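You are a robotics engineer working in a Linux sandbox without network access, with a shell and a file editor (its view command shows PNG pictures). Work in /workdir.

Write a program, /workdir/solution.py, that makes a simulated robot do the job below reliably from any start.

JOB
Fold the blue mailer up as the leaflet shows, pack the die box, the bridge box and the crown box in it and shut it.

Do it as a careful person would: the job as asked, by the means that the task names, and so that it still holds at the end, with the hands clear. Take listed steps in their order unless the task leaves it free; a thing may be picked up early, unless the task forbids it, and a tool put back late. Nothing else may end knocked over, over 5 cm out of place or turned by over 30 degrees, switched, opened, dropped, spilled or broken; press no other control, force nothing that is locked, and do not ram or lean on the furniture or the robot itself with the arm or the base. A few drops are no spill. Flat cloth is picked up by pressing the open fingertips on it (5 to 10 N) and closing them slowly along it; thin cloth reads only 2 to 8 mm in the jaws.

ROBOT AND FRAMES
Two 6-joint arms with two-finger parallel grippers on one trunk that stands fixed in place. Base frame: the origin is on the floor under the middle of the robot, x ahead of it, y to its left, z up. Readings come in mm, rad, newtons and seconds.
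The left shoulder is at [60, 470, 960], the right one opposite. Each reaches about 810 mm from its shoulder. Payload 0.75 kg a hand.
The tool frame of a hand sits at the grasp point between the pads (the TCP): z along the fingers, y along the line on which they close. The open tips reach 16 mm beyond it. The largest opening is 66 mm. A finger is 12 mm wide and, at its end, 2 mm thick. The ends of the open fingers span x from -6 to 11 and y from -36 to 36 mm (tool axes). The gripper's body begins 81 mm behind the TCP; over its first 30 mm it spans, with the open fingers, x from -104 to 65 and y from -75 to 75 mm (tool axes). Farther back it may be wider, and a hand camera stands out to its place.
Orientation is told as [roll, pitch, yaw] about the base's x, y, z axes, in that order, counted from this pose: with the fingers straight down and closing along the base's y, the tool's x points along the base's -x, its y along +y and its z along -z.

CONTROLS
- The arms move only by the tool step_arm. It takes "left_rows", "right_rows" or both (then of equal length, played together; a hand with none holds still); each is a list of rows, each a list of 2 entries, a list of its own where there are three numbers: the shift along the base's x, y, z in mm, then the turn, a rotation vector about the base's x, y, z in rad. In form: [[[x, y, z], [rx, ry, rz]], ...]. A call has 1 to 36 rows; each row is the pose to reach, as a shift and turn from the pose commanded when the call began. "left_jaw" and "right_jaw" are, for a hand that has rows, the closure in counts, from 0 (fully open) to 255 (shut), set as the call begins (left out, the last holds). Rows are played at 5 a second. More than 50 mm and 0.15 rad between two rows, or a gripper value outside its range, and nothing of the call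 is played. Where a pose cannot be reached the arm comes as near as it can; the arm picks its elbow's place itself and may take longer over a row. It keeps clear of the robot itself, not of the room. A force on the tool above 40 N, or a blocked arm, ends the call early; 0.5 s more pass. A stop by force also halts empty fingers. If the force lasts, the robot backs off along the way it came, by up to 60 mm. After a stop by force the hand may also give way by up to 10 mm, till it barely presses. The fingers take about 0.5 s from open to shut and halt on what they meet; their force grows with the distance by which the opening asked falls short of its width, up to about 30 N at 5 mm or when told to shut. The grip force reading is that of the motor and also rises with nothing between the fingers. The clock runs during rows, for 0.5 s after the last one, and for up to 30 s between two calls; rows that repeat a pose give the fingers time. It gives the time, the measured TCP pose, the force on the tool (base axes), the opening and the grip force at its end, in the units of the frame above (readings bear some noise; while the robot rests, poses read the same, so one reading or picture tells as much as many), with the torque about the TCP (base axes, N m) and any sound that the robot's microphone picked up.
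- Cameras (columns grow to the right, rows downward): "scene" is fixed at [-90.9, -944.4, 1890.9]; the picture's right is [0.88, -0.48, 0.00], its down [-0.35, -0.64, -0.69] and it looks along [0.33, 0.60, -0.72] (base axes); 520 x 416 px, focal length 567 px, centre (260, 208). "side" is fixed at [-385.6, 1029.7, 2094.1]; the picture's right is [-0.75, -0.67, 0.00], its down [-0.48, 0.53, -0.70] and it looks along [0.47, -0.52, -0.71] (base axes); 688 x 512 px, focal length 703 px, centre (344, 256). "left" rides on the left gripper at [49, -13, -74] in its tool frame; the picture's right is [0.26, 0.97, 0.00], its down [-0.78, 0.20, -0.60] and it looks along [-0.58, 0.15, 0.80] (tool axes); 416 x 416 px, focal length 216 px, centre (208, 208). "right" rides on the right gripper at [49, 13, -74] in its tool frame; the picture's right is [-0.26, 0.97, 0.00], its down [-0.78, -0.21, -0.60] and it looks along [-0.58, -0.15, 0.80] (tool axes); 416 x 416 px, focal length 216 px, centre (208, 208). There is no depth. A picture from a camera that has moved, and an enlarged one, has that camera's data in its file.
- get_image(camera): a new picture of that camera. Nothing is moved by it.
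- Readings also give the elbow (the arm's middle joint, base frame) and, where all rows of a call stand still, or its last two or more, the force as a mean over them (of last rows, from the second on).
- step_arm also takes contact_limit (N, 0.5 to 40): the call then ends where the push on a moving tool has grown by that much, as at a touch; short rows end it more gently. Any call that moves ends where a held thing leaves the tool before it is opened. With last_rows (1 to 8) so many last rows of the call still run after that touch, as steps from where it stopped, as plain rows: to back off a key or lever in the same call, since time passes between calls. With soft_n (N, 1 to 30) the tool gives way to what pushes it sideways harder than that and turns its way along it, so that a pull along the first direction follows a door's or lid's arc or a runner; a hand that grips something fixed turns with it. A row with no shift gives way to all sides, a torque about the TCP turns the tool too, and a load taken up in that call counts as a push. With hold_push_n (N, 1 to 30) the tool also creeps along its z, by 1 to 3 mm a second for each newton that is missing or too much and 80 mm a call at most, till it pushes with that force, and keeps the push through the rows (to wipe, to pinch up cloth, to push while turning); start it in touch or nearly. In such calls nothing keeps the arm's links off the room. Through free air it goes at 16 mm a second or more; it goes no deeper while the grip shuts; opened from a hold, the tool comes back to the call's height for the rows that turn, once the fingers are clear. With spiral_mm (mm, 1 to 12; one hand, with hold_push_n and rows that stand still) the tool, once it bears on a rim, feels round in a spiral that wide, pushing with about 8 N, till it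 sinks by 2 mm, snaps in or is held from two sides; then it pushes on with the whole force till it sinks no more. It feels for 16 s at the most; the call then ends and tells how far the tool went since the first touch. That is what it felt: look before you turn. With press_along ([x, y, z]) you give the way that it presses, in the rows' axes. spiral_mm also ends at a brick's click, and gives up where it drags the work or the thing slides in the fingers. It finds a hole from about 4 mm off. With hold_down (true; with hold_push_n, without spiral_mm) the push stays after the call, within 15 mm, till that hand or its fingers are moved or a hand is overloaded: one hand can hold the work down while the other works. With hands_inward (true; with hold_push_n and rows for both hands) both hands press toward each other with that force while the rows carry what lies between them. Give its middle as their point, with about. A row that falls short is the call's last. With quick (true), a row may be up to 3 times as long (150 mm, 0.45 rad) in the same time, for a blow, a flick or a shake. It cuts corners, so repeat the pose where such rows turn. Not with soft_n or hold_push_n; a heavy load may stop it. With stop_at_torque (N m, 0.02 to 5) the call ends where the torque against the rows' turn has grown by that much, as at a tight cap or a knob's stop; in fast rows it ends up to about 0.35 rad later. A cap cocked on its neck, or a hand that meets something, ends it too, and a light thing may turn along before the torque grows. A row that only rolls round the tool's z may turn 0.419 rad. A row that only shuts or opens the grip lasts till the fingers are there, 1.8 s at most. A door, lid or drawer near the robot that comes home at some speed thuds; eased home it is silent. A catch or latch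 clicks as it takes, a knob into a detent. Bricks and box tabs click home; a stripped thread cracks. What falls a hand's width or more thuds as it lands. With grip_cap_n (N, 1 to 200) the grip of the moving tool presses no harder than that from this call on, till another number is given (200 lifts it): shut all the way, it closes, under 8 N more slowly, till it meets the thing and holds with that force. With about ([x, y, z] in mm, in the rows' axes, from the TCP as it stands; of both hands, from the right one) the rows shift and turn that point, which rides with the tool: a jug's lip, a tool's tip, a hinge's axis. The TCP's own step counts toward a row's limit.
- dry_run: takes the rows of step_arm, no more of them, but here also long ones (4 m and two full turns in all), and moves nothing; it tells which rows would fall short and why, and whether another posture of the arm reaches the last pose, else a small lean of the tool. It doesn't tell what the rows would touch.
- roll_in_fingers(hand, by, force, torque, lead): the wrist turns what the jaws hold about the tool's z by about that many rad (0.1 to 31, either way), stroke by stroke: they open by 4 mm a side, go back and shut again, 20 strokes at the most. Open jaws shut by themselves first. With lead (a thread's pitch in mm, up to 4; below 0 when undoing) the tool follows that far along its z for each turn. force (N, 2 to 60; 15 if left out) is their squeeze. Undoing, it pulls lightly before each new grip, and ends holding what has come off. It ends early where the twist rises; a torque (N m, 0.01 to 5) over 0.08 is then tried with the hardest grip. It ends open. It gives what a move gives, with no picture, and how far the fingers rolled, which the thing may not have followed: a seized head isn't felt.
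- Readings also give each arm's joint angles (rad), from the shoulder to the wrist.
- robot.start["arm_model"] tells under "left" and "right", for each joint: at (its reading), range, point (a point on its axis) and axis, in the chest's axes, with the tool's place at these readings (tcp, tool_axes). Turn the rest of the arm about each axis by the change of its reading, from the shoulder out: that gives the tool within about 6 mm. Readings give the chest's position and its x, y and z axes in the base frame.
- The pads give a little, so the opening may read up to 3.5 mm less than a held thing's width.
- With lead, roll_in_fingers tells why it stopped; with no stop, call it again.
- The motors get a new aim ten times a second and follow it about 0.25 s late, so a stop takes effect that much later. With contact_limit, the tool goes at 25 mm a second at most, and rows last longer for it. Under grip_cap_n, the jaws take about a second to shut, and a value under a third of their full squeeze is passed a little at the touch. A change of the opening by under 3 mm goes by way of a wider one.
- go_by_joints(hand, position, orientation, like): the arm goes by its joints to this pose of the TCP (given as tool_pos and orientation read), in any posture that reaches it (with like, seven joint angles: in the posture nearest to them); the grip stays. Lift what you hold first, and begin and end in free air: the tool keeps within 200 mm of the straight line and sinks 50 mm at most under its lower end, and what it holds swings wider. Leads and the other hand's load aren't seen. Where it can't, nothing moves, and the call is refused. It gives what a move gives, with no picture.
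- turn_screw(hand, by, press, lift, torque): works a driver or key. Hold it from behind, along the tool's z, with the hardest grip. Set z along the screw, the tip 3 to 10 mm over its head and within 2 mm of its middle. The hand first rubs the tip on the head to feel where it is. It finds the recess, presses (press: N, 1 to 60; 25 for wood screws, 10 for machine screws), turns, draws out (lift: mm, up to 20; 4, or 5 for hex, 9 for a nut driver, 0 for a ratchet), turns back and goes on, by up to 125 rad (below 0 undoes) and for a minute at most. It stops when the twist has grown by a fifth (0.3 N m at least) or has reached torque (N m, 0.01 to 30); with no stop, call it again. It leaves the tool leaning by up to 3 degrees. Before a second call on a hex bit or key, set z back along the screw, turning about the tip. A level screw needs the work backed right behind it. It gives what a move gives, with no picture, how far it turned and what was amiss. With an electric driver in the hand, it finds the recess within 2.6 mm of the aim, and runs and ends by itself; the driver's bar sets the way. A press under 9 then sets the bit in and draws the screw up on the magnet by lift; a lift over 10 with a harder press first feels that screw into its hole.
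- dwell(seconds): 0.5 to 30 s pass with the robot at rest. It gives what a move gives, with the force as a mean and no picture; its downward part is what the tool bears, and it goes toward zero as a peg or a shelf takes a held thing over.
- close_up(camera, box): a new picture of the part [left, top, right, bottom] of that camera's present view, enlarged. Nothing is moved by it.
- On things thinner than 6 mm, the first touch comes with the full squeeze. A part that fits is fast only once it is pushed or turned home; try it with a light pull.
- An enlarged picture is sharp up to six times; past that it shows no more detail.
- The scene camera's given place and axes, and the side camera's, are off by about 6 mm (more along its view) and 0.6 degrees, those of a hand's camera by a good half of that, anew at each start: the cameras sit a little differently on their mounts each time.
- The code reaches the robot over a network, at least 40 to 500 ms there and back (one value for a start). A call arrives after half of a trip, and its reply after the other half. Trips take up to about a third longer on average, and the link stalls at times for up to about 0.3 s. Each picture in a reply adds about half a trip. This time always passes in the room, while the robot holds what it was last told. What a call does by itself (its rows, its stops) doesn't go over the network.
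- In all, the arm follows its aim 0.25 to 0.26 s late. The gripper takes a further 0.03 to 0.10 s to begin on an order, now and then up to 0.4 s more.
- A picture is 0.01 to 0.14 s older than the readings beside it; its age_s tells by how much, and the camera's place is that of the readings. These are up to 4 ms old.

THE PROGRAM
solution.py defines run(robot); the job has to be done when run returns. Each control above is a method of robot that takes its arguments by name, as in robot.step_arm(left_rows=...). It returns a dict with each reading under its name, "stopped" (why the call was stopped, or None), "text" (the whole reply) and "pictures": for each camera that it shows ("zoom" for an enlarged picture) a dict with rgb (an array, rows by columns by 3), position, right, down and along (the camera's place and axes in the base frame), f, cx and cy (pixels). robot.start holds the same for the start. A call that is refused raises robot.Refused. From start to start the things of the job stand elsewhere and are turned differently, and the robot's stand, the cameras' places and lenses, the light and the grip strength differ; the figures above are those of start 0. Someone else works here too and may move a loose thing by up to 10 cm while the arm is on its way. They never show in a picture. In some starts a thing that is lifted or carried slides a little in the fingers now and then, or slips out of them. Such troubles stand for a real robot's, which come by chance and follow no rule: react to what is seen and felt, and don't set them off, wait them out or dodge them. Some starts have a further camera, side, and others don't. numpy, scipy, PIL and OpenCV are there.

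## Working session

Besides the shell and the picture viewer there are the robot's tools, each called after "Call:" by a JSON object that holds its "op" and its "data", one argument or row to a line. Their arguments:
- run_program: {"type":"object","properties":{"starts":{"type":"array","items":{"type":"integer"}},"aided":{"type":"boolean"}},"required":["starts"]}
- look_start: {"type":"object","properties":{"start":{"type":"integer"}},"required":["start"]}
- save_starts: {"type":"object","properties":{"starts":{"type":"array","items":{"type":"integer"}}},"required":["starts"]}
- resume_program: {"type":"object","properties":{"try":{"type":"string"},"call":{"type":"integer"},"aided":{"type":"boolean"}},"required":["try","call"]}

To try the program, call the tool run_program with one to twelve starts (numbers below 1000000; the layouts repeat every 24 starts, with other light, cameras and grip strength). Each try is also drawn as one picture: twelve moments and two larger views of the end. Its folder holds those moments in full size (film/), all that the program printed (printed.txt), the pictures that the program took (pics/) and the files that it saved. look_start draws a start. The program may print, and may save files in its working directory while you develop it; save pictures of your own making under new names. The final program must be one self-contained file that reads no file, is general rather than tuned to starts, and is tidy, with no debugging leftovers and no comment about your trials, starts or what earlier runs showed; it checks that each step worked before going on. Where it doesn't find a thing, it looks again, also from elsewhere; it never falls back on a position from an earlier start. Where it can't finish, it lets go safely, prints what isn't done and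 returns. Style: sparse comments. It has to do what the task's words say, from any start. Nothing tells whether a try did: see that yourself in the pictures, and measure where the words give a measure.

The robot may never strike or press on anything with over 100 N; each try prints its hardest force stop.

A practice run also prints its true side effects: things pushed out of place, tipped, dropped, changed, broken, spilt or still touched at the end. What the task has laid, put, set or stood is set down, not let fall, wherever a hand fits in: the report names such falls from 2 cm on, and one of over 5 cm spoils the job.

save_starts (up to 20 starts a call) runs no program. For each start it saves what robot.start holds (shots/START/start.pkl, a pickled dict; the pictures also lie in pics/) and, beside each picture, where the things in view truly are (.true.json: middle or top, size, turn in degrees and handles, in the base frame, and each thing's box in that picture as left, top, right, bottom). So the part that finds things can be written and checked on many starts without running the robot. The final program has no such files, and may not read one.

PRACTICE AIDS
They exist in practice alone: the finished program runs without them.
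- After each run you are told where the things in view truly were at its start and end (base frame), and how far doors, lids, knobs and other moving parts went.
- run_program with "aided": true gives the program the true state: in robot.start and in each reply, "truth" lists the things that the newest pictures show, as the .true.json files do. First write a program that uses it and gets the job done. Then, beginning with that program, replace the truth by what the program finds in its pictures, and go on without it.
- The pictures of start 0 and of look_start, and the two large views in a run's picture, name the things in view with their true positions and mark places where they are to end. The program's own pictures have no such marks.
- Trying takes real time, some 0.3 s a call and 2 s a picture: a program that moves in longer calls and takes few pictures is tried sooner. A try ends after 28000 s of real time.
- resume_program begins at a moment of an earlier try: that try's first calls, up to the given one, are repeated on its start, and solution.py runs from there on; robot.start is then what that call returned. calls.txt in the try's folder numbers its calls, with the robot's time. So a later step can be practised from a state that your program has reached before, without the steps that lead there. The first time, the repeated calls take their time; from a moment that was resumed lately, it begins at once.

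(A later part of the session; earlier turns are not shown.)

```bash
cd /workdir && sed -n 331,701p src/job.py
```

```text
        return {'front': front}

    def fold_tuck(self, arm):
        """Folds the tuck flap no further than it has to go: its spring is what keeps the lid shut."""
        s, states = arm.side, self.between({}, {'lid': -4, 'tuck': 95}, 6)
        steps = self.take(arm, 'tuck', [(258, 58 * s)], [-s * k for k in (90, 100, 80, 110, 70)], states, None, width=40)
        self.carry(arm, steps)
        self.glimpse('tuck', arm, 'tuck', 'lid', 'back')
        self.carry(arm, steps[:2:-1])
        self.unpinch(arm, 24, 40)
        return {'tuck': 47, 'lid': 0}

    def pin(self, arm):
        """Holds the mailer down by the ridge of a side, clear of the wing."""
        m, s = self.mailer, arm.side

        def plan(R):
            p = m.at(0, 83.5 * s, WALL + 1.5) + sole(R)
            return [(p + 10 * UP, R), (p - UP, R)], [m, m]

        options = leaning(arm, -s * m.R[:, 1], (38, 32, 45, 55), (0, 10, -10, 20, -20))
        above, on = plan(self.arrange(arm, options, plan, 0, [(k, s) for k in ('outer', 'top', 'inner', 'front_ear', 'back_ear', 'wing')], None))[0]
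        self.travel(arm, *above, 0)
        self.settle(arm)
        self.move({arm: [(*on, -4 * UP), (*on, -12 * UP)]}, speed=20)

    def shut(self, arm):
        """The front finger leads the tuck flap in behind the front wall; then the rear one presses the lid down."""
        m, back = self.mailer, self.mailer.R[:, 0]
        level, start = 180 - m['back'], m['lid']
        way = [(start, m['tuck'] - 22), (start, m['tuck']), (start + 4, 66)]
        way += [(level - gape, tuck) for gape, tuck in ((78, 74), (66, 77), (55, 83), (45, 93), (38, 102), (29, 101), (22, 97)) if level - gape > start + 8]
        states = [m.folded({'lid': lid, 'tuck': tuck}) for lid, tuck in way]

        def plan(R):
            poses = []
            for state in states:
                tip = state.on('tuck', 231.3 + 43, 10, -CARD / 2)
                axes, origin = (part[INDEX['lid']] for part in state.frames())
                for lean in range(0, 30, 2):
                    pose = behind(tip + sole(R), turn(np.radians(lean) * np.cross(back, UP)) @ R, back, OPEN)
                    if (origin - (2 * pose[0] - tip - 2 * sole(R))) @ axes[:, 2] > CARD / 2:
                        break
                poses.append(pose)
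            poses.append(behind(m.at(-50, 10, WALL + 5) + sole(R), turn(np.radians(-3) * np.cross(back, UP)) @ R, back, OPEN))
            return poses, [m] + states[1:] + [m.folded({'lid': level - 3, 'tuck': 85})]

        options = leaning(arm, back, (0,), (0, 8, -8, 16))
        poses = plan(self.arrange(arm, options, plan, OPEN, ['tuck', 'lid', 'front'], None))[0]
        self.travel(arm, *poses[0], OPEN)
        push = 3 * back - 1.5 * UP
        self.move({arm: poses[1:-5] + [(*pose, push) for pose in poses[-5:-3]]}, speed=50)
        self.glimpse('entry', arm, 'lid', 'tuck')
        self.settle(arm, within=1.5)
        self.glimpse('settled', arm, 'lid', 'tuck')
        for pose in poses[-3:-1]:
            self.move({arm: [(*pose, push)]}, speed=30)
            self.glimpse('in', arm, 'lid', 'tuck')
        self.move({arm: [(*poses[-1], -4 * UP)]}, speed=30)
        self.glimpse('down', arm, 'lid', 'tuck')
        p, R = poses[-1]
        self.move({arm: [(p + 10 * UP, R), (p + 150 * UP - 50 * back, R)]}, speed=100)
        self.glimpse('free', arm, 'lid', 'tuck')
        return {'lid': level - 3, 'tuck': 85}

    def press_lid(self, arm):
        m = self.mailer
        R = pointing(bearing(m.p - arm.shoulder), 80)
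        self.press(arm, m.at(-25, 0, WALL) + sole(R), R, 6)
        self.glimpse('press', arm, 'lid', 'tuck', 'front', 'back')
        self.let_go(arm, 40)
        return {'lid': 180 - m['back']}

    def raise_back(self, arm):
        """One hand raises the back wall by its ear; the other takes it over, stands it up and keeps it so."""
        other = self.other(arm)
        for most, ear in itertools.product((84, 78, 72, 66), (80, 72)):
            try:
                self.carry(arm, self.take(arm, HANDLE, [(99, 116)], (-105, -115, -125, -135, -145),
                                          self.between({HANDLE: ear}, {'back': most, HANDLE: ear}, 6)))
                break
            except NoWay:
                continue
        else:
            raise NoWay('the back ear is out of reach')
        print('break', most, ear)
        self.glimpse('raised', arm, 'back', 'front', HANDLE)
        p, R, m = self.take(other, 'back', [(u, -74) for u in (92, 98, 104)], (112, 118, 124, 106),
                            [self.mailer.folded({'back': a}) for a in (most, 68, 87)], None, [('back_ear', -1), ('wing', -1)])[0]
        axes, origin = (part[INDEX['back']] for part in m.frames())
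        self.grasp = (p - origin) @ axes, axes.T @ R
        self.glimpse('taken', other, 'back', 'front', HANDLE)
        self.unpinch(arm)
        return {**self.lean_back(other, 68), HANDLE: 84}

    def lean_back(self, arm, degrees):
        """Sets the angle of the pinched back wall, and presses the mailer down by it."""
        poses = []
        for m in self.between({}, {'back': degrees}, 2)[1:]:
            axes, origin = (part[INDEX['back']] for part in m.frames())
            poses.append((origin + axes @ self.grasp[0] - UP, axes @ self.grasp[1], -6 * axes[:, 0]))
        self.move({arm: poses}, speed=50)
        return {'back': degrees}

    def overturn(self, arm, s):
        """While the other hand tips the mailer, one finger gets under a side; it pushes that up and over the ears."""
        m, other, inward = self.mailer, self.other(arm), -s * self.mailer.R[:, 1]
        inner, top, outer = ('inner', s), ('top', s), ('outer', s)
        tip, foot = turn(np.radians(7) * s * m.R[:, 0]), m.at(0, -s * HALF_V, 0)
        tipped = m.copy()
        tipped.p, tipped.R = foot + tip @ (m.p - foot), tip @ m.R
        way = [(a, 0, 0) for a in (24, 40, 57, 74, 90)] + [(90, b, 0) for b in (22, 45, 68, 88)] + [(90, 88, c) for c in (20, 40, 58)]
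        states = [tipped] * 2 + [m.folded({outer: a, top: b, inner: c}) for a, b, c in way]

        def plan(R):
            along, poses = unit(R[:, 2] - m.R[:, 0] * (R[:, 2] @ m.R[:, 0])), []
            for k, state in enumerate(states):
                edge, crease = (state.on(inner, -8, v * s, -CARD / 2) for v in (223.2, 160.25))
                p = edge + (30 if k < 4 else 22) * min(along, unit(crease - edge), key=lambda way: way @ inward)
                poses.append(behind(p + sole(R) - 12 * (k == 0) * inward, R, inward, OPEN if k < 4 else 20))
            return poses, states

        options = leaning(arm, inward, (28, 24, 20, 16), [s * -k for k in (12, 18, 6, 25, 0)])
        poses = plan(self.arrange(arm, options, plan, 20, [inner, top, outer, ('front_ear', s), ('back_ear', s)], None))[0]
        (p, R), down = other.aim, other.force
        self.travel(arm, poses[0][0] - 45 * poses[0][1][:, 2], poses[0][1], OPEN)
        self.move({other: [(p, R), (foot + tip @ (p - foot) + 2 * UP, tip @ R)]}, speed=40)
        self.glimpse('tipped', arm, outer, top, inner); self.peek('tipped', keep=True, hands=[arm])
        self.move({arm: poses[:2]}, speed=60)
        self.move({arm: poses[2:4], other: [(p, R), (p, R, -12 * UP)]}, speed=50)
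        self.glimpse('under', arm, outer, top, inner)
        for part in poses[4:7], poses[7:9], poses[9:11], poses[11:12], poses[12:13], poses[13:]:
            self.move({arm: part}, speed=50, jaws={arm: 20})
            self.glimpse('over', arm, outer, top, inner)
        self.move({arm: poses[-2:3:-1] + [(poses[4][0] - 40 * inward + 20 * UP, poses[4][1])], other: [(p, R, down)]}, speed=80)
        return {outer: 45, top: 45, inner: 27}

    def shove(self, arm, s, holds, way, reach, width, ending):
        """Plans to push a side inward with the leading fingertip, this far from the inner wall's crease.

        way: angles of the side's three creases; ending: further places of that fingertip, from the wall's foot,
        each with the hand's lean and opening."""
        m, inward = self.mailer, -s * self.mailer.R[:, 1]
        inner, top, outer = ('inner', s), ('top', s), ('outer', s)
        states = [m.folded({outer: a, top: b, inner: c}) for a, b, c in way[:1] + way]

        def lead(p, R, width=width):
            return behind(p + sole(R), R, -inward, width) if width else (p + sole(R) - 5 * inward, R)

        def tilted(R, degrees):
            return turn(np.radians(degrees) * np.cross(inward, UP)) @ R

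        def plan(R):
            poses = []
            for k, state in enumerate(states):
                lean = tilted(R, np.interp(k, (2, 5), (10, 0)))
                tip, edge = (state.on(inner, -6, v * s, -CARD / 2) for v in (160.25 + reach, 223))
                face = lean[:, 2] - 0.43 * inward
                if edge[2] > tip[2]:
                    tip = min(tip, edge + (tip[2] - edge[2]) / face[2] * face, key=lambda p: p @ inward)
                poses.append(lead(tip - (1 + 12 * (k == 0)) * inward, lean))
            poses += [lead(m.at(-6, s * (HALF_V - v), w), tilted(R, lean), opening) for v, w, lean, opening in ending]
            return poses, states + [m.folded({outer: 88, top: 45, inner: 55})] * len(ending)

        if width:
            options = leaning(arm, inward, (2, 5, 8), [s * -k for k in (12, 18, 6, 25, 0, 32)])
        else:
            options = leaning(arm, m.R[:, 0], (10, 16, 4, 22, 28), [s * k for k in (3, 8, -2)])
        poses = plan(self.arrange(arm, options, plan, width, [inner, top, outer, ('front_ear', s), ('back_ear', s)], holds))[0]
        self.travel(arm, *poses[0], width)
        return poses[1:]

    def crimp(self, arm, s, holds):
        """Folds the narrow top of a side, by pressing beside its ridge while the outer wall stands at its stop."""
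        m, inward = self.mailer, -s * self.mailer.R[:, 1]
        inner, top, outer = ('inner', s), ('top', s), ('outer', s)
        way = [(m[outer] + t * (90 - m[outer]), m[top], m[inner] + 2 * t) for t in (0, 0.25, 0.5, 0.75, 1)]
        way += [(90, max(6, m[top]), 64), (90, max(10, m[top]), 76)]
        poses = self.shove(arm, s, holds, way, 8, 0, [(v, w, 0, 0) for v, w in ((10, 72.5), (12, 71), (13.5, 68.5), (14, 66), (14, 65))])
        self.move({arm: poses[:5]}, speed=60)
        self.glimpse('up', arm, outer, top, inner)
        for pose, (push, press) in zip(poses[5:], ((1, 5), (3, 11), (6, 16), (6, 19), (3, 20), (1, 20), (0, 24))):
            self.move({arm: [(*pose, push * inward - press * UP)]}, speed=25)
            self.glimpse('crimp', arm, outer, top, inner)
        p, R = poses[-1]
        self.move({arm: [(p + 4 * UP, R), (p + 15 * UP - 15 * inward, R), (p + 30 * UP - 70 * inward, R)]}, speed=60)
        return {outer: 47, top: 48, inner: 36}

    def roll(self, arm, s, holds):
        """Pushes a side over the ears, till the hand straddles the wall."""
        m = self.mailer
        inner, top, outer = ('inner', s), ('top', s), ('outer', s)
        way = [(m[outer] + t * (82 - m[outer]), m[top] + 6 * t, m[inner] + 6 * t) for t in (0, 0.33, 0.66, 1)]
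        ending = [(35, 75, 18, OPEN), (45, 71, 18, 50), (48, 52, 11, 50), (47, 34, 6, 50), (27, 24, 0, 30), (18.5, 11, 0, 30)]
        poses = self.shove(arm, s, holds, way, 36, OPEN, ending)
        for part, width in ((poses[:5], OPEN), (poses[5:6], 50), (poses[6:8], 50), (poses[8:], 30)):
            self.move({arm: part}, speed=50, jaws={arm: width})
            self.glimpse('roll', arm, outer, top, inner)
        self.settle(arm)
        self.grip(arm, 17)

    def lock(self, arm, s):
        """Squeezes the straddled wall shut and slides down it, which draws the tabs into their slots."""
        names = [(k, s) for k in ('outer', 'top', 'inner')] + ['front', 'back']
        p, R = arm.aim
        self.grip(arm, 0, grip_cap_n=200)
        self.glimpse('full', arm, *names)
        self.grip(arm, 0, grip_cap_n=5)
        self.move({arm: [(p - 2 * UP, R, -13 * UP), (p - 6 * UP, R, -13 * UP)]}, speed=20, rest=1)
        self.glimpse('slid', arm, *names)
        self.move({arm: [(arm.p, R)]})
        self.grip(arm, 36, grip_cap_n=200)
        self.move({arm: [(p, R), (p - 80 * R[:, 2], R)]}, speed=80)
        self.glimpse('left', arm, *names)
        return {('outer', s): 90, ('top', s): 79, ('inner', s): 101}

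    def seat(self, arm, s, holds):
        """Presses on a side's ridge till its tabs click."""
        m = self.mailer

        def plan(R):
            p = m.at(-6, 85 * s, WALL + 3) + sole(R)
            return [(p + 10 * UP, R), (p - 2 * UP, R)], [m, m]

        options = leaning(arm, m.R[:, 0], (10, 16, 4, 22, 28), [s * k for k in (0, 8, -8, 16, -16)])
        above, on = plan(self.arrange(arm, options, plan, 0, [(k, s) for k in ('outer', 'top', 'inner', 'front_ear', 'back_ear')], holds))[0]
        self.travel(arm, *above, 0)
        self.settle(arm)
        self.move({arm: [(*on, -4 * UP), (*on, -22 * UP)]}, speed=20, rest=1)
        self.glimpse('seat', arm, ('top', s), 'front', 'back')
        self.let_go(arm)
        return {('top', s): 86, ('inner', s): 94}

    def arc(self, name, u, v, degrees, w=0.0):
        """Where a point of the flat blank would be with that panel's crease at this angle."""
        return self.mailer.folded({name: degrees}).on(name, u, v, w)

    def outward(self, name):
        return self.mailer.R @ np.cross(UP, AXIS[INDEX[name]])

    def family(self, name):
        return [n for n, moves in zip(NAMES, MOVES[:, INDEX[name]]) if moves]

    def flip(self, arm, name, spots, holds=(), press=23):
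        """Raises a panel: one fingertip presses behind its crease, the other closes on its edge, and the hand rocks over."""
        out, start = self.outward(name), self.mailer[name]

        def at(option, angle, away=0.0, width=OPEN):
            R = turn(np.radians(angle) * np.cross(out, UP)) @ option[0]
            pivot = self.mailer.at(*option[1], CARD / 2) + (away - OPEN) * out + max(0, -OPEN * sin(angle)) * UP
            return behind(pivot + sole(R), R, out, width)

        def plan(option):
            return ([at(option, -5, 7), at(option, option[2] / 2), at(option, option[2])],
                    [self.mailer.folded({name: start + t * option[2]}) for t in (0, 0.5, 1)])

        options = [(rank + 2 * k + 54 - most, (R, spot, most)) for rank, R in leaning(arm, -out, (2.4,), ANY_SIDE)
                   for k, spot in enumerate(spots) for most in (54, 46, 39, 33, 28)]
        option = self.arrange(arm, options, plan, OPEN, self.family(name), holds)
        most = option[2]
        print('rock', most)
        p, R = at(option, -5, 7) if start < 11 else at(option, 0, max(0, 7 - start / 4))
        self.travel(arm, p + 4 * UP, R, OPEN)
        self.settle(arm)
        if start < 11:
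            self.move({arm: [(p - UP, R, -2 * UP), (p - UP - 12 * out, R, -1.5 * UP - out)]}, speed=30)
            self.mailer.p += min(0, (arm.p - p) @ out + 7) * out
        self.move({arm: [(*at(option, 0), -3 * UP), (*at(option, 0), -press * UP)]}, speed=30)
        tilt = 0
        for _ in range(4):
            # The inner fingertip has to bear the load, with the outer one just touching the table.
            excess = -OPEN * arm.R[2, 1] * np.sign(arm.R[:, 1] @ out) - 2.5
            if excess < 0.3 and (excess > -0.3 or start >= 11):
                break
            tilt += 1.2 * np.degrees(excess / OPEN)
            self.move({arm: [(*at(option, tilt), -press * UP)]})
        self.grip(arm, 0, grip_cap_n=14)
        self.glimpse('shut', arm, name)
        least = 50 * cos(start)
        if arm.width > least:
            self.move({arm: [(*at(option, a, 0, arm.width), -force * UP) for a, force in ((4, 19), (14, 15), (most, 10))]}, speed=45)
        self.glimpse('flip', arm, name)
        held = arm.width > least
        if not held:
            self.move({arm: [(arm.p + 5 * UP, arm.R)]}, speed=50)
        self.grip(arm, OPEN, grip_cap_n=200)
        p, R = arm.aim
        self.move({arm: [(p, R), (p + 12 * out + 8 * UP, R), (p + 20 * out + 55 * UP, R)]}, speed=80)
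        return {name: max(start, held * (0.55 * (most - 16) + 0.75 * start))}

    def sweep(self, arm, name, u, v, spots, most, width=30):
        """Pushes a raised panel over by its edge with one finger behind it, and lets it come back."""
        out = self.outward(name)
        hinge = self.mailer.on(name, *np.where(AXIS[INDEX[name]][:2], (u, v), PIVOT[INDEX[name]][:2]))
        start = np.clip(22, self.mailer[name] - 10, self.mailer[name])
        gap = self.arc(name, u, v, start)[2] - TABLE - 3

        def at(R, angle, away=0.0, up=0.0):
            along = unit(R[:, 2] - np.cross(UP, out) * (R[:, 2] @ np.cross(UP, out)))
            inward = unit(hinge - self.arc(name, u, v, angle))
            depth = min(22, gap / abs(along[2]) + max(0, angle - 45) / 2)
            p = self.arc(name, u, v, angle, -CARD / 2) + depth * (along if along @ out > inward @ out else inward)
            return behind(p + sole(R) + away * out + up * UP, R, -out, width)

        def plan(R):
            angles = np.linspace(start, most, 5)
            return [at(R, a, 9 * (a == start)) for a in angles], [self.mailer.folded({name: a}) for a in angles]

        leans = (25, 30, 20, 15, 10) if start < 22 else (15, 20, 10, 25, 5)
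        R = self.arrange(arm, leaning(arm, -out, leans, ANY_SIDE), plan, width, self.family(name), spots)
        self.travel(arm, *at(R, start, 9), width)
        way = [at(R, start, 2)] + [at(R, a) for a in np.r_[np.arange(start + 8, most, 12), most, most]]
        way += [at(R, a) for a in np.linspace(most, 0.45 * most, 6)] + [at(R, 0.42 * most, 5, 35)]
        self.move({arm: way}, speed=70)
        return {name: 0.53 * most - 8}


# ---------------------------------------------------------------- the job
LEFT_INNER, LEFT_OUTER, RIGHT_EAR = ('inner', 1), ('outer', 1), ('back_ear', -1)


class Job(Folder):
    def astray(self, shift, twist):
        x, y, yaw = self.station
        return np.linalg.norm(self.mailer.p[:2] - [x, y]) > shift or abs(self.mailer.yaw - yaw) > np.radians(twist)

    def next_fold(self):
        """The step that the mailer needs next, as a name, an action and its arguments."""
        m, arm = self.mailer, self.left
        if m['back'] < 15:
            if m[HANDLE] < 11:
                return 'raise the left back ear', self.flip, arm, HANDLE, [(84, 137.3)]
            if m[HANDLE] < 79:
                return 'fold the left back ear', self.sweep, arm, HANDLE, 84, 137.3, [(0, -20), (0, -60), (0, -110), (0, -195)], 176
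            if self.astray(22, 7):
                return 'bring the blank into place', self.shift, arm, *self.station
            if m[LEFT_INNER] < 29 and m['front'] < 11:
                return 'raise the left inner wall', self.flip, arm, LEFT_INNER, [(0, 223.2)]
            if m['front'] < 11:
                return 'raise the front wall', self.flip, arm, 'front', [(-121.5, v) for v in (25, -25, -50)]
            if m['front'] < 61 and max(m['front_ear', s] for s in (1, -1)) < 20:
                return 'fold the front wall', self.sweep, arm, 'front', -121.5, 30, [(45, -60), (40, -75), (30, -110), (20, -135)], 149
            if m['front_ear', 1] < 66:
                return 'fold the left front ear', self.twist_ear, arm, 1, 160, [(10, -195)]
            if m['front_ear', -1] > -45:
                return 'prop the front wall on its right ear', self.twist_ear, arm, -1, -135, [(40, -200)]
            self.station = self.stations[1]
            if self.astray(12, 5):
                return 'bring the blank into place', self.shift, arm, *self.station
            return 'fold the back wall', self.raise_back, arm
        if m[LEFT_OUTER] < 33:
            return 'fold the left outer wall', self.hook, arm, 1, None
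        if m['back'] < 80:
            return 'stand the back wall up', self.lean_back, self.right, 87
        if m['top', 1] < 30:
            return 'fold the left wall top', self.crimp, arm, 1, None

    def advance(self, step):
        name, action, *arguments = step
        print(name)
        try:
            moved = action(*arguments)
        except NoWay:
            if not self.astray(6, 3):
                raise
            moved = self.shift(self.left, *self.station)
        except Trouble as trouble:
            print(f'could not {name}: {trouble}')
            self.get_clear()
            return self.look(self.left, {crease: self.mailer[crease] for crease in self.touched}, 12, 0.45)
        self.look(self.left, moved)
```

```bash
cd /workdir && cat src/x_dev.py && for e in 40 41 42 43 44 45 46; do echo "--- e$e"; cat src/e$e.py; done; cat mk.py; cat mock.py | head -80
```

```text
import pickle
from PIL import Image
np.set_printoptions(precision=1, suppress=True, linewidth=200)
class Dev:
    n = 0
    calls = 0
    def call(self, control, **a):
        r = super().call(control, **a)
        self.calls += 1
        if 'truth' in r:
            self.now = {t['name']: t for t in r['truth']}
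            self.T = {**(self.T if control in ('get_image', 'close_up') else {}), **self.now} if control in ('get_image', 'close_up') else {}
        if 't' in r: self.t = r['t']
        if 'left_tool_pos' in r: self.last = r
        if r.get('stopped') or 'click' in r.get('text', '') or 'thud' in r.get('text', '') or 'sound' in r:
            print('   !!', r.get('stopped'), r.get('sound'), [l for l in r['text'].split('\n') if 'click' in l or 'thud' in l][:2])
        if any('out of reach' in k or 'short' in k for k in r): print('   !! SHORT', self.calls + 0, {k: v for k, v in r.items() if 'reach' in k or 'short' in k}, [(a.p - a.aim[0]) for a in self.arms], r['text'][:300].replace('\n', '|'))
        return r
    whys = []; T = {}; now = {}
    @property
    def real(self): return type(self.robot).__name__ != 'Mock'
    def glimpse(self, tag, arm, *names):
        if not self.real: return
        self.call('get_image', camera=arm.name); now = self.now; m = self.mailer
        print(f"  {tag} #{self.calls} at{m.local(arm.p)} e{(arm.p - arm.aim[0]) @ m.R} F{np.round(np.array(self.last[arm.name + '_ft_force']) @ m.R)} w{arm.width}", now.get('blue mailer', {}).get('centre'), *[now.get(self.true_name(n), {}).get('now') for n in names])
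    def saw(self, m, views):
        T = self.T; t = T.get('blue mailer'); ab = lambda n: n[:2] if isinstance(n, str) else 'rl'[n[1] > 0] + ''.join(w[0] for w in n[0].split('_'))
        out = []
        for n in NAMES[1:]:
            k = T.get(self.true_name(n), {}).get('now')
            if abs(m[n] - self.said.get(n, 0)) > 4 or k is not None and abs(k - m[n]) > 3.5:
                out.append(f"{ab(n)}={m[n]:.0f}" + (f"({k:.0f})" if k is not None and abs(k - m[n]) > 2 else '?' if k is None and T else ''))
                self.said = {**self.said, n: m[n]}
        print(f"  saw z{self.n} #{self.calls} t{self.t:.0f} {m.p[:2]} {np.degrees(m.yaw):.1f}", f"e{(m.p - t['centre'])} {np.degrees(m.yaw) - t['yaw'] - 90:.1f}" if t else '', f"{share_found(views):.2f}", *out)
        pickle.dump(dict(tag='look', truth=T, before=self.mailer.__dict__, mailer=m.copy().__dict__, arms=[(a.q, a.offset, a.width) for a in self.arms],
                         views={k: {j: x for j, x in v.__dict__.items() if j not in ('blue', 'tint', 'dark', 'dim', 'votes')} for k, v in enumerate(views)}), open(f'v{self.n:02d}.pkl', 'wb'))
        ims = []
        for v in views:
            im = v.rgb.copy()
            for p in edges_in_view(m, v)[2][::2]: cv2.circle(im, np.round(p - .5).astype(int).tolist(), 1, (255, 255, 0), -1)
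            ims.append(cv2.resize(im, (v.width * 416 // v.height, 416)))
        self.keep(np.hstack(ims), 'look')
    said = {}
    def look(self, *a, **k):
        m = super().look(*a, **k); self.store(str(self.calls), quiet=True); return m
    def hindrance(self, arm, poses, width, touch=(), alone=False, margin=4, mailer=None):
        why = super().hindrance(arm, poses, width, touch, alone, margin, mailer)
        if why == 'the card' and len(poses) == 1 and mailer:
            out = []
            for n in NAMES:
                c = mailer.cloud([k for k in NAMES if k != n]); r = c[c[:, 2] > TABLE + 5]
                out.append((body_gap(c, *poses[0][:2]) - 2, 'body', str(n)))
                if n not in touch: out.append((finger_gap(r, *poses[0][:2], width), 'finger', str(n)))
            why = ' '.join(min(out)[1:])
        return why
    def why(self, why, poses):
        arm = self.worker
        if why == 'the joints':
            q = np.unwrap([arm.joints(*p[:2]) for p in poses], axis=0); lo, hi = q - arm.LOW, arm.HIGH - q
            k, j = np.unravel_index(np.minimum(lo, hi).argmin(), q.shape); why = f"q{j}{'-' if lo[k, j] < 0 else '+'}"
        elif not why:
            o = self.other(arm); why = f'gap{min(min(body_gap(h, *o.aim), finger_gap(h, *o.aim, 14)) for h in [hand_points(*p[:2], 20) for p in poses]) // 5 * 5:.0f}'
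        self.whys = self.whys + [why]
        if __import__('os').environ.get('V'): print('       ', np.round(poses[0][1][:, 2] @ self.mailer.R, 2).tolist(), np.round(poses[0][1][:, 0] @ self.mailer.R, 1).tolist(), why)
    def chosen(self, arm, poses, stance, gap):
        m = self.mailer; f = lambda v: np.round(v @ m.R, 2).tolist()
        print(f"     {arm.name} z{f(poses[0][1][:, 2])}>{f(poses[-1][1][:, 2])} x{poses[0][1][:, 0] @ m.R} other at{m.local(stance[0])} z{f(stance[1][:, 2])} x{stance[1][:, 0] @ m.R} gap {gap:.0f}")
    def arrange(self, *a):
        self.whys = []; self.worker = a[0]
        try: return super().arrange(*a)
        except Trouble:
            import collections; print('      ', collections.Counter(self.whys)); raise
    probing = True
    def probe(self, tag, arm, name, width):
        if not self.probing: return
        self.call('get_image', camera=arm.name); R = arm.R; m = self.mailer
        y = R[:, 1] * np.sign(R[:, 1] @ -self.outward(name)); now = getattr(self, 'now', {})
        print(f" {tag} tip{m.local(arm.p - width / 2 * y - sole(R))} e{(arm.p - arm.aim[0]) @ m.R} a={now.get(self.true_name(name), {}).get('now')} c{now.get('blue mailer', {}).get('centre')} w{arm.width}")
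    def probe_all(self, arm, m):
        if self.probing != 2: return
        v = self.fixed_view('side', m.at(20, 0, 50), 260); self.keep(v.rgb, 'p')
        self.ang(f"  e{(arm.p - arm.aim[0]) @ m.R} w{arm.width}", 2.5)
    def show(self, tag='', *arms):
        print(f'{tag} #{self.calls} t{self.t:.0f}', *[f"{a.name[0]} at{self.mailer.local(a.p)} e{(a.p - a.aim[0]) @ self.mailer.R} F{np.round(np.array(self.last[a.name + '_ft_force']) @ self.mailer.R)} w{a.width}" for a in arms or self.arms])
    def ang(self, tag='', thr=0.9):
        now = getattr(self, 'now', {})
        m = now.get('blue mailer', {})
        ab = lambda n: ''.join(w[0] for w in n.split()[2:]) + ('' if len(n.split()) > 3 else n.split()[-1][1:])
        print('  ', tag, m.get('centre'), m.get('yaw'), m.get('tilt'), ' '.join(f"{ab(n)}={t['now']:.0f}" for n, t in sorted(now.items()) if 'now' in t and abs(t['now']) > thr))
    def snap(self, tag, centre=None, radius=200, cams=None):
        for name in cams or self.fixed:
            v = self.fixed_view(name, self.mailer.at(20, 0, 50) if centre is None else centre, radius) if name in self.fixed else self.hand_view(getattr(self, name))
            self.keep(v.rgb, f'{tag}_{name}')
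            self.ang(tag + ' ' + name)
    def keep(self, rgb, name):
        Image.fromarray(rgb).save(f'z{self.n:02d}_{name}.png'); self.n += 1
    def store(self, tag, quiet=False):
        self.snapshots = getattr(self, 'snapshots', {})
        for v in self.fixed.values():
            for k in ('rgb', 'blue', 'tint', 'dark', 'dim', 'votes'): v.__dict__.pop(k, None)
        d = {k: v for k, v in self.__dict__.items() if k not in ('robot', 'worker', 'snapshots', 'arms', 'left', 'right', 'fixed', 'mailer', 'last', 'now')}
        d.update(_arms=[a.__dict__ for a in self.arms], _fixed={k: v.__dict__ for k, v in self.fixed.items()}, _mailer=self.mailer.__dict__)
        pickle.dump(d, open(f'state_{tag}.pkl', 'wb'))
        if not quiet: print(f'== state {tag} after call {self.calls}, t {self.t:.0f}')
    def restore(self, robot, blob):
        import base64, zlib
        d = pickle.loads(zlib.decompress(base64.b64decode(blob)))
        def make(cls, dd):
            o = cls.__new__(cls); o.__dict__.update(dd); return o
        self.left, self.right = self.arms = [make(Arm, a) for a in d.pop('_arms')]
        self.fixed = {k: make(View, v) for k, v in d.pop('_fixed').items()}
        self.mailer = make(Mailer, d.pop('_mailer'))
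        self.__dict__.update(d); self.robot = robot; self.last = robot.start
        return self
    TRUE = {'front': 'front wall', 'back': 'back wall', 'lid': 'lid', 'tuck': 'tuck flap', 'front_ear': 'front ear', 'back_ear': 'back ear', 'wing': 'lid wing', 'outer': 'outer wall', 'top': 'wall top', 'inner': 'inner wall'}
    def true_name(self, n):
        return 'blue mailer ' + (self.TRUE[n] if isinstance(n, str) else ('left ' if n[1] > 0 else 'right ') + self.TRUE[n[0]])
    def peek(self, tag, centre=None, radius=220, hands=None, save=True, expect=None, keep=False):
        m = self.mailer.copy() if keep else self.mailer; T = {}; views = {}
        for name in list(self.fixed) + [a.name for a in (self.arms if hands is None else hands)]:
            views[name] = self.fixed_view(name, m.at(30, 0, 50) if centre is None else centre, radius) if name in self.fixed else self.hand_view(getattr(self, name))
            T.update(self.now)
        self.now = T; before = m.copy()
        for n in NAMES[1:]:
            t = T.get(self.true_name(n))
            if t: m[n] = t['now']
        t = T.get('blue mailer')
        if t:
            if not hasattr(self, 'bias'): self.bias = (m.p - t['centre'], m.yaw - np.radians(t['yaw']))
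            m.p, m.R = np.r_[(t['centre'] + self.bias[0])[:2], 741.5], turn([0, 0, np.radians(t['yaw']) + self.bias[1]])
        if save:
            pickle.dump(dict(tag=tag, truth=T, before=before.__dict__, mailer=m.copy().__dict__, arms=[(a.q, a.offset, a.width) for a in self.arms],
                             views={k: {j: x for j, x in v.__dict__.items() if j not in ('blue', 'tint', 'dark', 'dim', 'votes')} for k, v in views.items()}), open(f'v{self.n:02d}_{tag}.pkl', 'wb'))
            H = 416
            self.keep(np.hstack([cv2.resize(v.rgb, (v.width * H // v.height, H)) for v in views.values()]), tag)
        if not keep: fit(m, list(views.values()), unsure(1.5, 0.7, creases=0.5), reaches=(4, 3, 2, 1.5))
        self.ang(tag); self.T = T
    def dev_things(self):
        out = []
        for c, yaw, size in (((507, -183, 745), -93, (85, 240)), ((587, -188, 765), -87, (50, 62)), ((502, -183, 763), -94, (56, 38)), ((422, -178, 763), -100, (40, 40))):
            g = np.mgrid[-.5:.5:complex(size[0] // 10 + 2), -.5:.5:complex(size[1] // 10 + 2)].reshape(2, -1).T * size
            out.append(c + g @ turn([0, 0, np.radians(yaw)])[:, :2].T)
        self.things = np.vstack(out)
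--- e40
class X(Dev, Job): pass
def run(robot):
    b = X.__new__(X).restore(robot, BLOB); L, R = b.arms; o, t, i = [(k, 1) for k in ('outer', 'top', 'inner')]
    b.T = {}; b.dev_things(); b.probing = 1; b.mailer = b.mailer.folded({o: 90, t: 79, i: 101}); m = b.mailer
    g = lambda tag: b.glimpse(tag, L, o, t, i, 'front')
    p, A = L.aim
    b.move({L: [(p + 60 * UP, A)]}); A = turn(-np.pi / 2 * A[:, 2]) @ A; p = m.at(0, 85, 68)
    b.move({L: [(p + 12 * UP, A)]}, jaws={L: 24}); b.settle(L); g('above')
    for f in (4, 10, 18, 26):
        b.move({L: [(p - 2 * UP, A, -f * UP)]}, speed=20, rest=1); g(f'press{f}'); print(b.last['text'][:150].replace('\n', ' | '))
    b.move({L: [(p + 40 * UP, A)]}); g('off'); b.store('seated'); b.peek('open', keep=True)
--- e41
class X(Dev, Job): pass
def run(robot):
    b = X.__new__(X).restore(robot, BLOB); L, R = b.arms; o, t, i = [(k, 1) for k in ('outer', 'top', 'inner')]
    b.T = {}; b.dev_things(); b.probing = 1; print(b.mailer[o], b.mailer[t], b.mailer[i])
    g = lambda tag: b.glimpse(tag, L, o, t, i, 'front', 'back')
    p, A = L.aim; g('rolled')
    for cap, push in ((6, 16), (10, 26), (14, 32)):
        b.grip(L, 0, grip_cap_n=200); g('full')
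        b.grip(L, 0, grip_cap_n=cap)
        b.move({L: [(p - 2 * UP, A, -push * UP), (p - 12 * UP, A, -push * UP)]}, speed=20, rest=1); g(f'down')
        b.move({L: [(L.p, A)]}); b.grip(L, 28, grip_cap_n=200); g('open'); b.move({L: [(p, A)]})
        if b.real and b.now.get(b.true_name(t), {}).get('now', 0) + b.now.get(b.true_name(i), {}).get('now', 0) > 176: break
    else: b.peek('open', keep=True); return
    b.mailer = m = b.mailer.folded({o: 90, t: 79, i: 101})
    b.move({L: [(p + 60 * UP, A)]}); A = turn(-np.pi / 2 * A[:, 2]) @ A; p = m.at(-10, 85, 68)
    b.move({L: [(p + 12 * UP, A)]}, jaws={L: 14}); b.settle(L); g('above')
    for f in (10, 22):
        b.move({L: [(p - 2 * UP, A, -f * UP)]}, speed=20, rest=1); g(f'press{f}')
    b.move({L: [(p + 40 * UP, A)]}); g('off'); b.let_go(R, 40); g('alone'); b.store('seated'); b.peek('open', keep=True)
--- e42
class X(Dev, Job): pass
def run(robot):
    b = X.__new__(X).restore(robot, BLOB); L, R = b.arms; o, t, i = [(k, 1) for k in ('outer', 'top', 'inner')]
    b.T = {}; b.dev_things(); b.probing = 1; b.station = 408, 150, .14; b.stations = [b.station, eval(__import__('os').environ.get('ST', '368,120,.1'))]
    for k in range(7):
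        step = b.next_fold()
        if not step: break
        b.advance(step)
        if b.real and b.mailer['front_ear', -1] > -45: return
    if b.next_fold(): return
    b.roll(L, 1, None); b.store('rolled')
    b.look(L, b.lock(L, 1))
    if b.mailer[t] + b.mailer[i] > 165: b.look(L, b.seat(L, 1, None))
--- e43
class X(Dev, Job): pass
def run(robot):
    b = X.__new__(X).restore(robot, BLOB); L, R = b.arms; o, t, i = [(k, -1) for k in ('outer', 'top', 'inner')]
    b.T = {}; b.dev_things(); b.probing = 1
    if not b.real: b.peek = lambda *a, **k: 0
    b.unpinch(R); b.look(L, {'back': 84})
    b.look(R, b.steady(L, 368, 120, .1))
    b.look(R, b.push_ear(R, ('back_ear', -1)))
    b.look(R, b.push_ear(R, ('front_ear', -1)))
    if b.real and min(b.mailer['back_ear', -1], b.mailer['front_ear', -1]) < 75: return
    b.look(R, b.overturn(R, -1))
    if b.mailer[o] < 30: return
    b.roll(R, -1, None); b.store('rolled')
    b.look(R, b.lock(R, -1))
    if b.mailer[t] + b.mailer[i] > 165: b.look(R, b.seat(R, -1, None))
--- e44
class X(Dev, Job): pass
def run(robot):
    b = X.__new__(X).restore(robot, BLOB); L, R = b.arms; o, t, i = names = [(k, -1) for k in ('outer', 'top', 'inner')]
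    b.T = {}; b.dev_things(); b.probing = 1; arm = R
    p, Q = arm.aim
    b.grip(arm, 26); p = p - 13 * UP
    b.move({arm: [(p, Q)]}, speed=40); b.settle(arm); b.glimpse('deep', arm, *names)
    b.grip(arm, 0, grip_cap_n=200); b.glimpse('full', arm, *names)
    b.grip(arm, 0, grip_cap_n=5); b.glimpse('cap', arm, *names)
    b.move({arm: [(p - 2 * UP, Q, -13 * UP), (p - 7 * UP, Q, -13 * UP)]}, speed=20, rest=1); b.glimpse('slid', arm, *names)
    b.move({arm: [(arm.p, Q)]})
    b.grip(arm, 36, grip_cap_n=200)
    b.move({arm: [(p, Q), (p - 80 * Q[:, 2], Q)]}, speed=80); b.glimpse('left', arm, *names)
    b.look(R, {o: 90, t: 79, i: 101})
    if b.mailer[t] + b.mailer[i] > 165: b.look(R, b.seat(R, -1, None))
--- e45
class X(Dev, Job): pass
def run(robot):
    b = X.__new__(X).restore(robot, BLOB); L, R = b.arms
    b.T = {}; b.dev_things(); b.probing = 1
    if not b.real: b.peek = b.snap = lambda *a, **k: 0
    moved = b.shut(L); b.let_go(R); b.look(L, moved, spread=.45)
    if b.mailer['lid'] > 78: b.look(L, b.press_lid(L)); b.call('dwell', seconds=15); b.peek('end', keep=True)
--- e46
class X(Dev, Job): pass
def run(robot):
    b = X(robot); L, R = b.arms; T0 = {t['name']: t for t in robot.start['truth']}
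    b.find_blank(); b.calibrate(); b.park(*b.arms); b.calibrate_fixed(); b.store('cal')
    out = []
    def save(tag, v):
        T0.update(b.now); out.append((tag, {j: x for j, x in v.__dict__.items() if j not in ('blue', 'tint', 'dark', 'dim', 'votes')}))
    for name in b.trusted: save(name, b.fixed_view(name, np.array([490, -110, 750.]), 260))
    for tag, h in ('over', 45), ('over2', 75):
        b.move({R: [b.viewpoint(R, pointing(h, 82), np.array([480, -130, 750.]), 330)]}, rest=1); save(tag, b.hand_view(R))
    for k in ('die', 'bridge', 'crown'):
        t = T0[k + ' box']; c = np.array(t['centre']); h = bearing(c - R.shoulder)
        Q = pointing(h, 70); b.move({R: [(c - 70 * Q[:, 2], Q)]}, rest=1); save(k, b.hand_view(R))
    pickle.dump((out, T0, b.mailer.__dict__), open('boxes.pkl', 'wb'))
import sys,base64,zlib,os
# mk.py exp [state.pkl] : builds solution.py for an experiment
parts=[p for p in ['head','model','vision','arm','calib','eyes','boxes','job'] if os.path.exists(f'src/{p}.py')]
s=''.join(open(f'src/{p}.py').read().rstrip('\n')+'\n\n\n' for p in parts+['x_dev',sys.argv[1]])
if len(sys.argv)>2: s+='BLOB = %r\n'%base64.b64encode(zlib.compress(open(sys.argv[2],'rb').read())).decode()
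else: s+='BLOB = None\n'
open('solution.py','w').write(s); compile(s,'s','exec')
# kinematic mock: python mock.py  -> runs solution.py with a perfect robot; reports limits, keep-outs, hand clearances
import numpy as np, pickle, sys, os, io, contextlib
src=open('solution.py').read(); G={'__name__':'sol'}; exec(compile(src,'solution.py','exec'),G)
from scipy.spatial.transform import Rotation
turn=G['turn']; TD=G['TOOL_DOWN']
def hand_points(w):
    P=[]
    for s in (1,-1):
        for z in (0,10,20,35,50,68):
            for x in (-1,0,1):
                for y in (w/2+.1*z, w/2+2.2+.43*z): P.append((x*(5+.345*z),s*y,-z))
    for y in np.linspace(-78,78,7):
        for x in (-22,22):
            for z in (97,127): P.append((x,y,-z))
    for y in (-20,20):
        for z in (82,110): P.append((62,y,-z))
        for z in (116,161):
            for x in (-58,-108): P.append((x,y,-z))
    for z in (160,200,240):
        for x in (-30,30):
            for y in (-30,30): P.append((x,y,-z))
    return np.array(P,float)
class Mock:
    class Refused(Exception): pass
    def __init__(s): s.start=pickle.load(open('shots/22/start.pkl','rb')); s.t=0; s.b=None; s.cmd={}; s.w={'left':66,'right':66}; s.said=set(); s.forced={}
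    def warn(s,k,m):
        key=(k,s.b.calls)
        if key not in s.said: s.said.add(key); print('   MOCK call',s.b.calls+1,m)
    def q(s,arm,pose):
        return arm.joints(pose[0]+pose[1]@G['TIP'],pose[1])+arm.offset
    def check(s):
        pts={}
        for a in s.b.arms:
            q=a.goal if a.force.any() or s.forced.get(a.name) else s.q(a,s.cmd.get(a.name,a.sent)); p,R=a.pose(q); pts[a]=P=p+hand_points(s.w[a.name])@R.T
            if (q<a.LOW-.04).any() or (q>a.HIGH+.04).any(): s.warn('lim'+a.name,f'{a.name} joint limit {q.round(2)}')
            pr,Rr=a.tool(q); Pr=pr+(hand_points(66)+G['TIP'])@Rr.T
            if ((Pr[:,0]<205)&(Pr[:,2]<848)).any(): s.warn('plat'+a.name,f'{a.name} platform {p.round()}')
            n=len(hand_points(0))-(7*4+12+12)
            if P[n:,2].min()<742: s.warn('tab'+a.name,f'{a.name} body on table {P[n:,2].min():.0f}')
            m=s.b.mailer; Rs,ps=m.frames()
            for i,name in enumerate(G['NAMES']):
                l=(P[n:]-ps[i])@Rs[i]
                if ((abs(l[:,2])<5)&G['_inside'](i,l[:,:2],5)).any(): s.warn('hit'+a.name+str(name),f'{a.name} body near {name}')
        d=np.linalg.norm(pts[s.b.left][:,None]-pts[s.b.right],axis=2).min()
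        if d<22: s.warn('hands',f'hands {d:.0f} apart')
    def reply(s):
        r={'stopped':None,'text':'','t':s.t}
        for a in s.b.arms:
            q=s.q(a,s.cmd.get(a.name,a.sent)) if s.raw.get(a.name) else a.goal; k=-a.side; p,R=a.tool(q)
            r.update({a.name+'_joint angles':np.insert(q*[k,1,1,k,1,k],2,0),a.name+'_grip_width':s.w[a.name],a.name+'_tool_pos':p,a.name+'_orientation':Rotation.from_matrix(R@TD).as_euler('xyz'),a.name+'_ft_force':np.zeros(3),a.name+'_ft_torque':np.zeros(3),a.name+'_grasp_force':0})
        return r
    def step_arm(s,**k):
        s.raw={}; base={a.name:a.sent for a in s.b.arms}
        for n in s.w:
            if k.get('grip_cap_n',200)==14 and n+'_jaw' in k and s.w[n]>60: s.w[n]=58.
            elif n+'_jaw' in k: s.w[n]=float(np.interp(k[n+"_jaw"],[0,40,80,160,200,240,255],[66,56,45,25,14,4,1.8]))
        for i in range(max(len(k.get(n+'_rows',[])) for n in s.w)):
            for n in s.w:
                if n+'_rows' in k: d,r=k[n+'_rows'][i]; s.cmd[n]=(base[n][0]+d,turn(r)@base[n][1])
            s.check(); s.t+=.2
        s.forced={a.name:a.force.any() for a in s.b.arms}; s.t+=.8; return s.reply()
    def go_by_joints(s,hand,position,orientation,like):
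        s.cmd[hand]=(np.array(position),Rotation.from_euler('xyz',orientation).as_matrix()@TD); s.raw={hand:1}; s.t+=3; return s.reply()
    def get_image(s,camera): return {}
    def dwell(s,seconds): s.raw={}; s.t+=seconds; return s.reply()
robot=Mock()
restore=G['Dev'].restore
def r2(self,rb,blob):
    restore(self,rb,blob); robot.b=self; robot.w={a.name:a.width for a in self.arms}; return self
G['Dev'].restore=r2
def peek(self,tag,*a,expect=None,**k):
    for n,v in (expect or {}).items(): self.mailer[n]=v
    print('  peek',tag,'t',round(robot.t))
G['Dev'].probing=False; G['Dev'].peek=peek; G['Dev'].store=lambda *a:None; G['Dev'].snap=lambda *a,**k:None
def look(self,arm,moved=None,*a,**k):
    self.mailer=self.mailer.folded(moved or {})
    if arm: self.overlook(arm)
    print('  look t',round(robot.t)); return self.mailer
G['Dev'].look=look
G['run'](robot)
```

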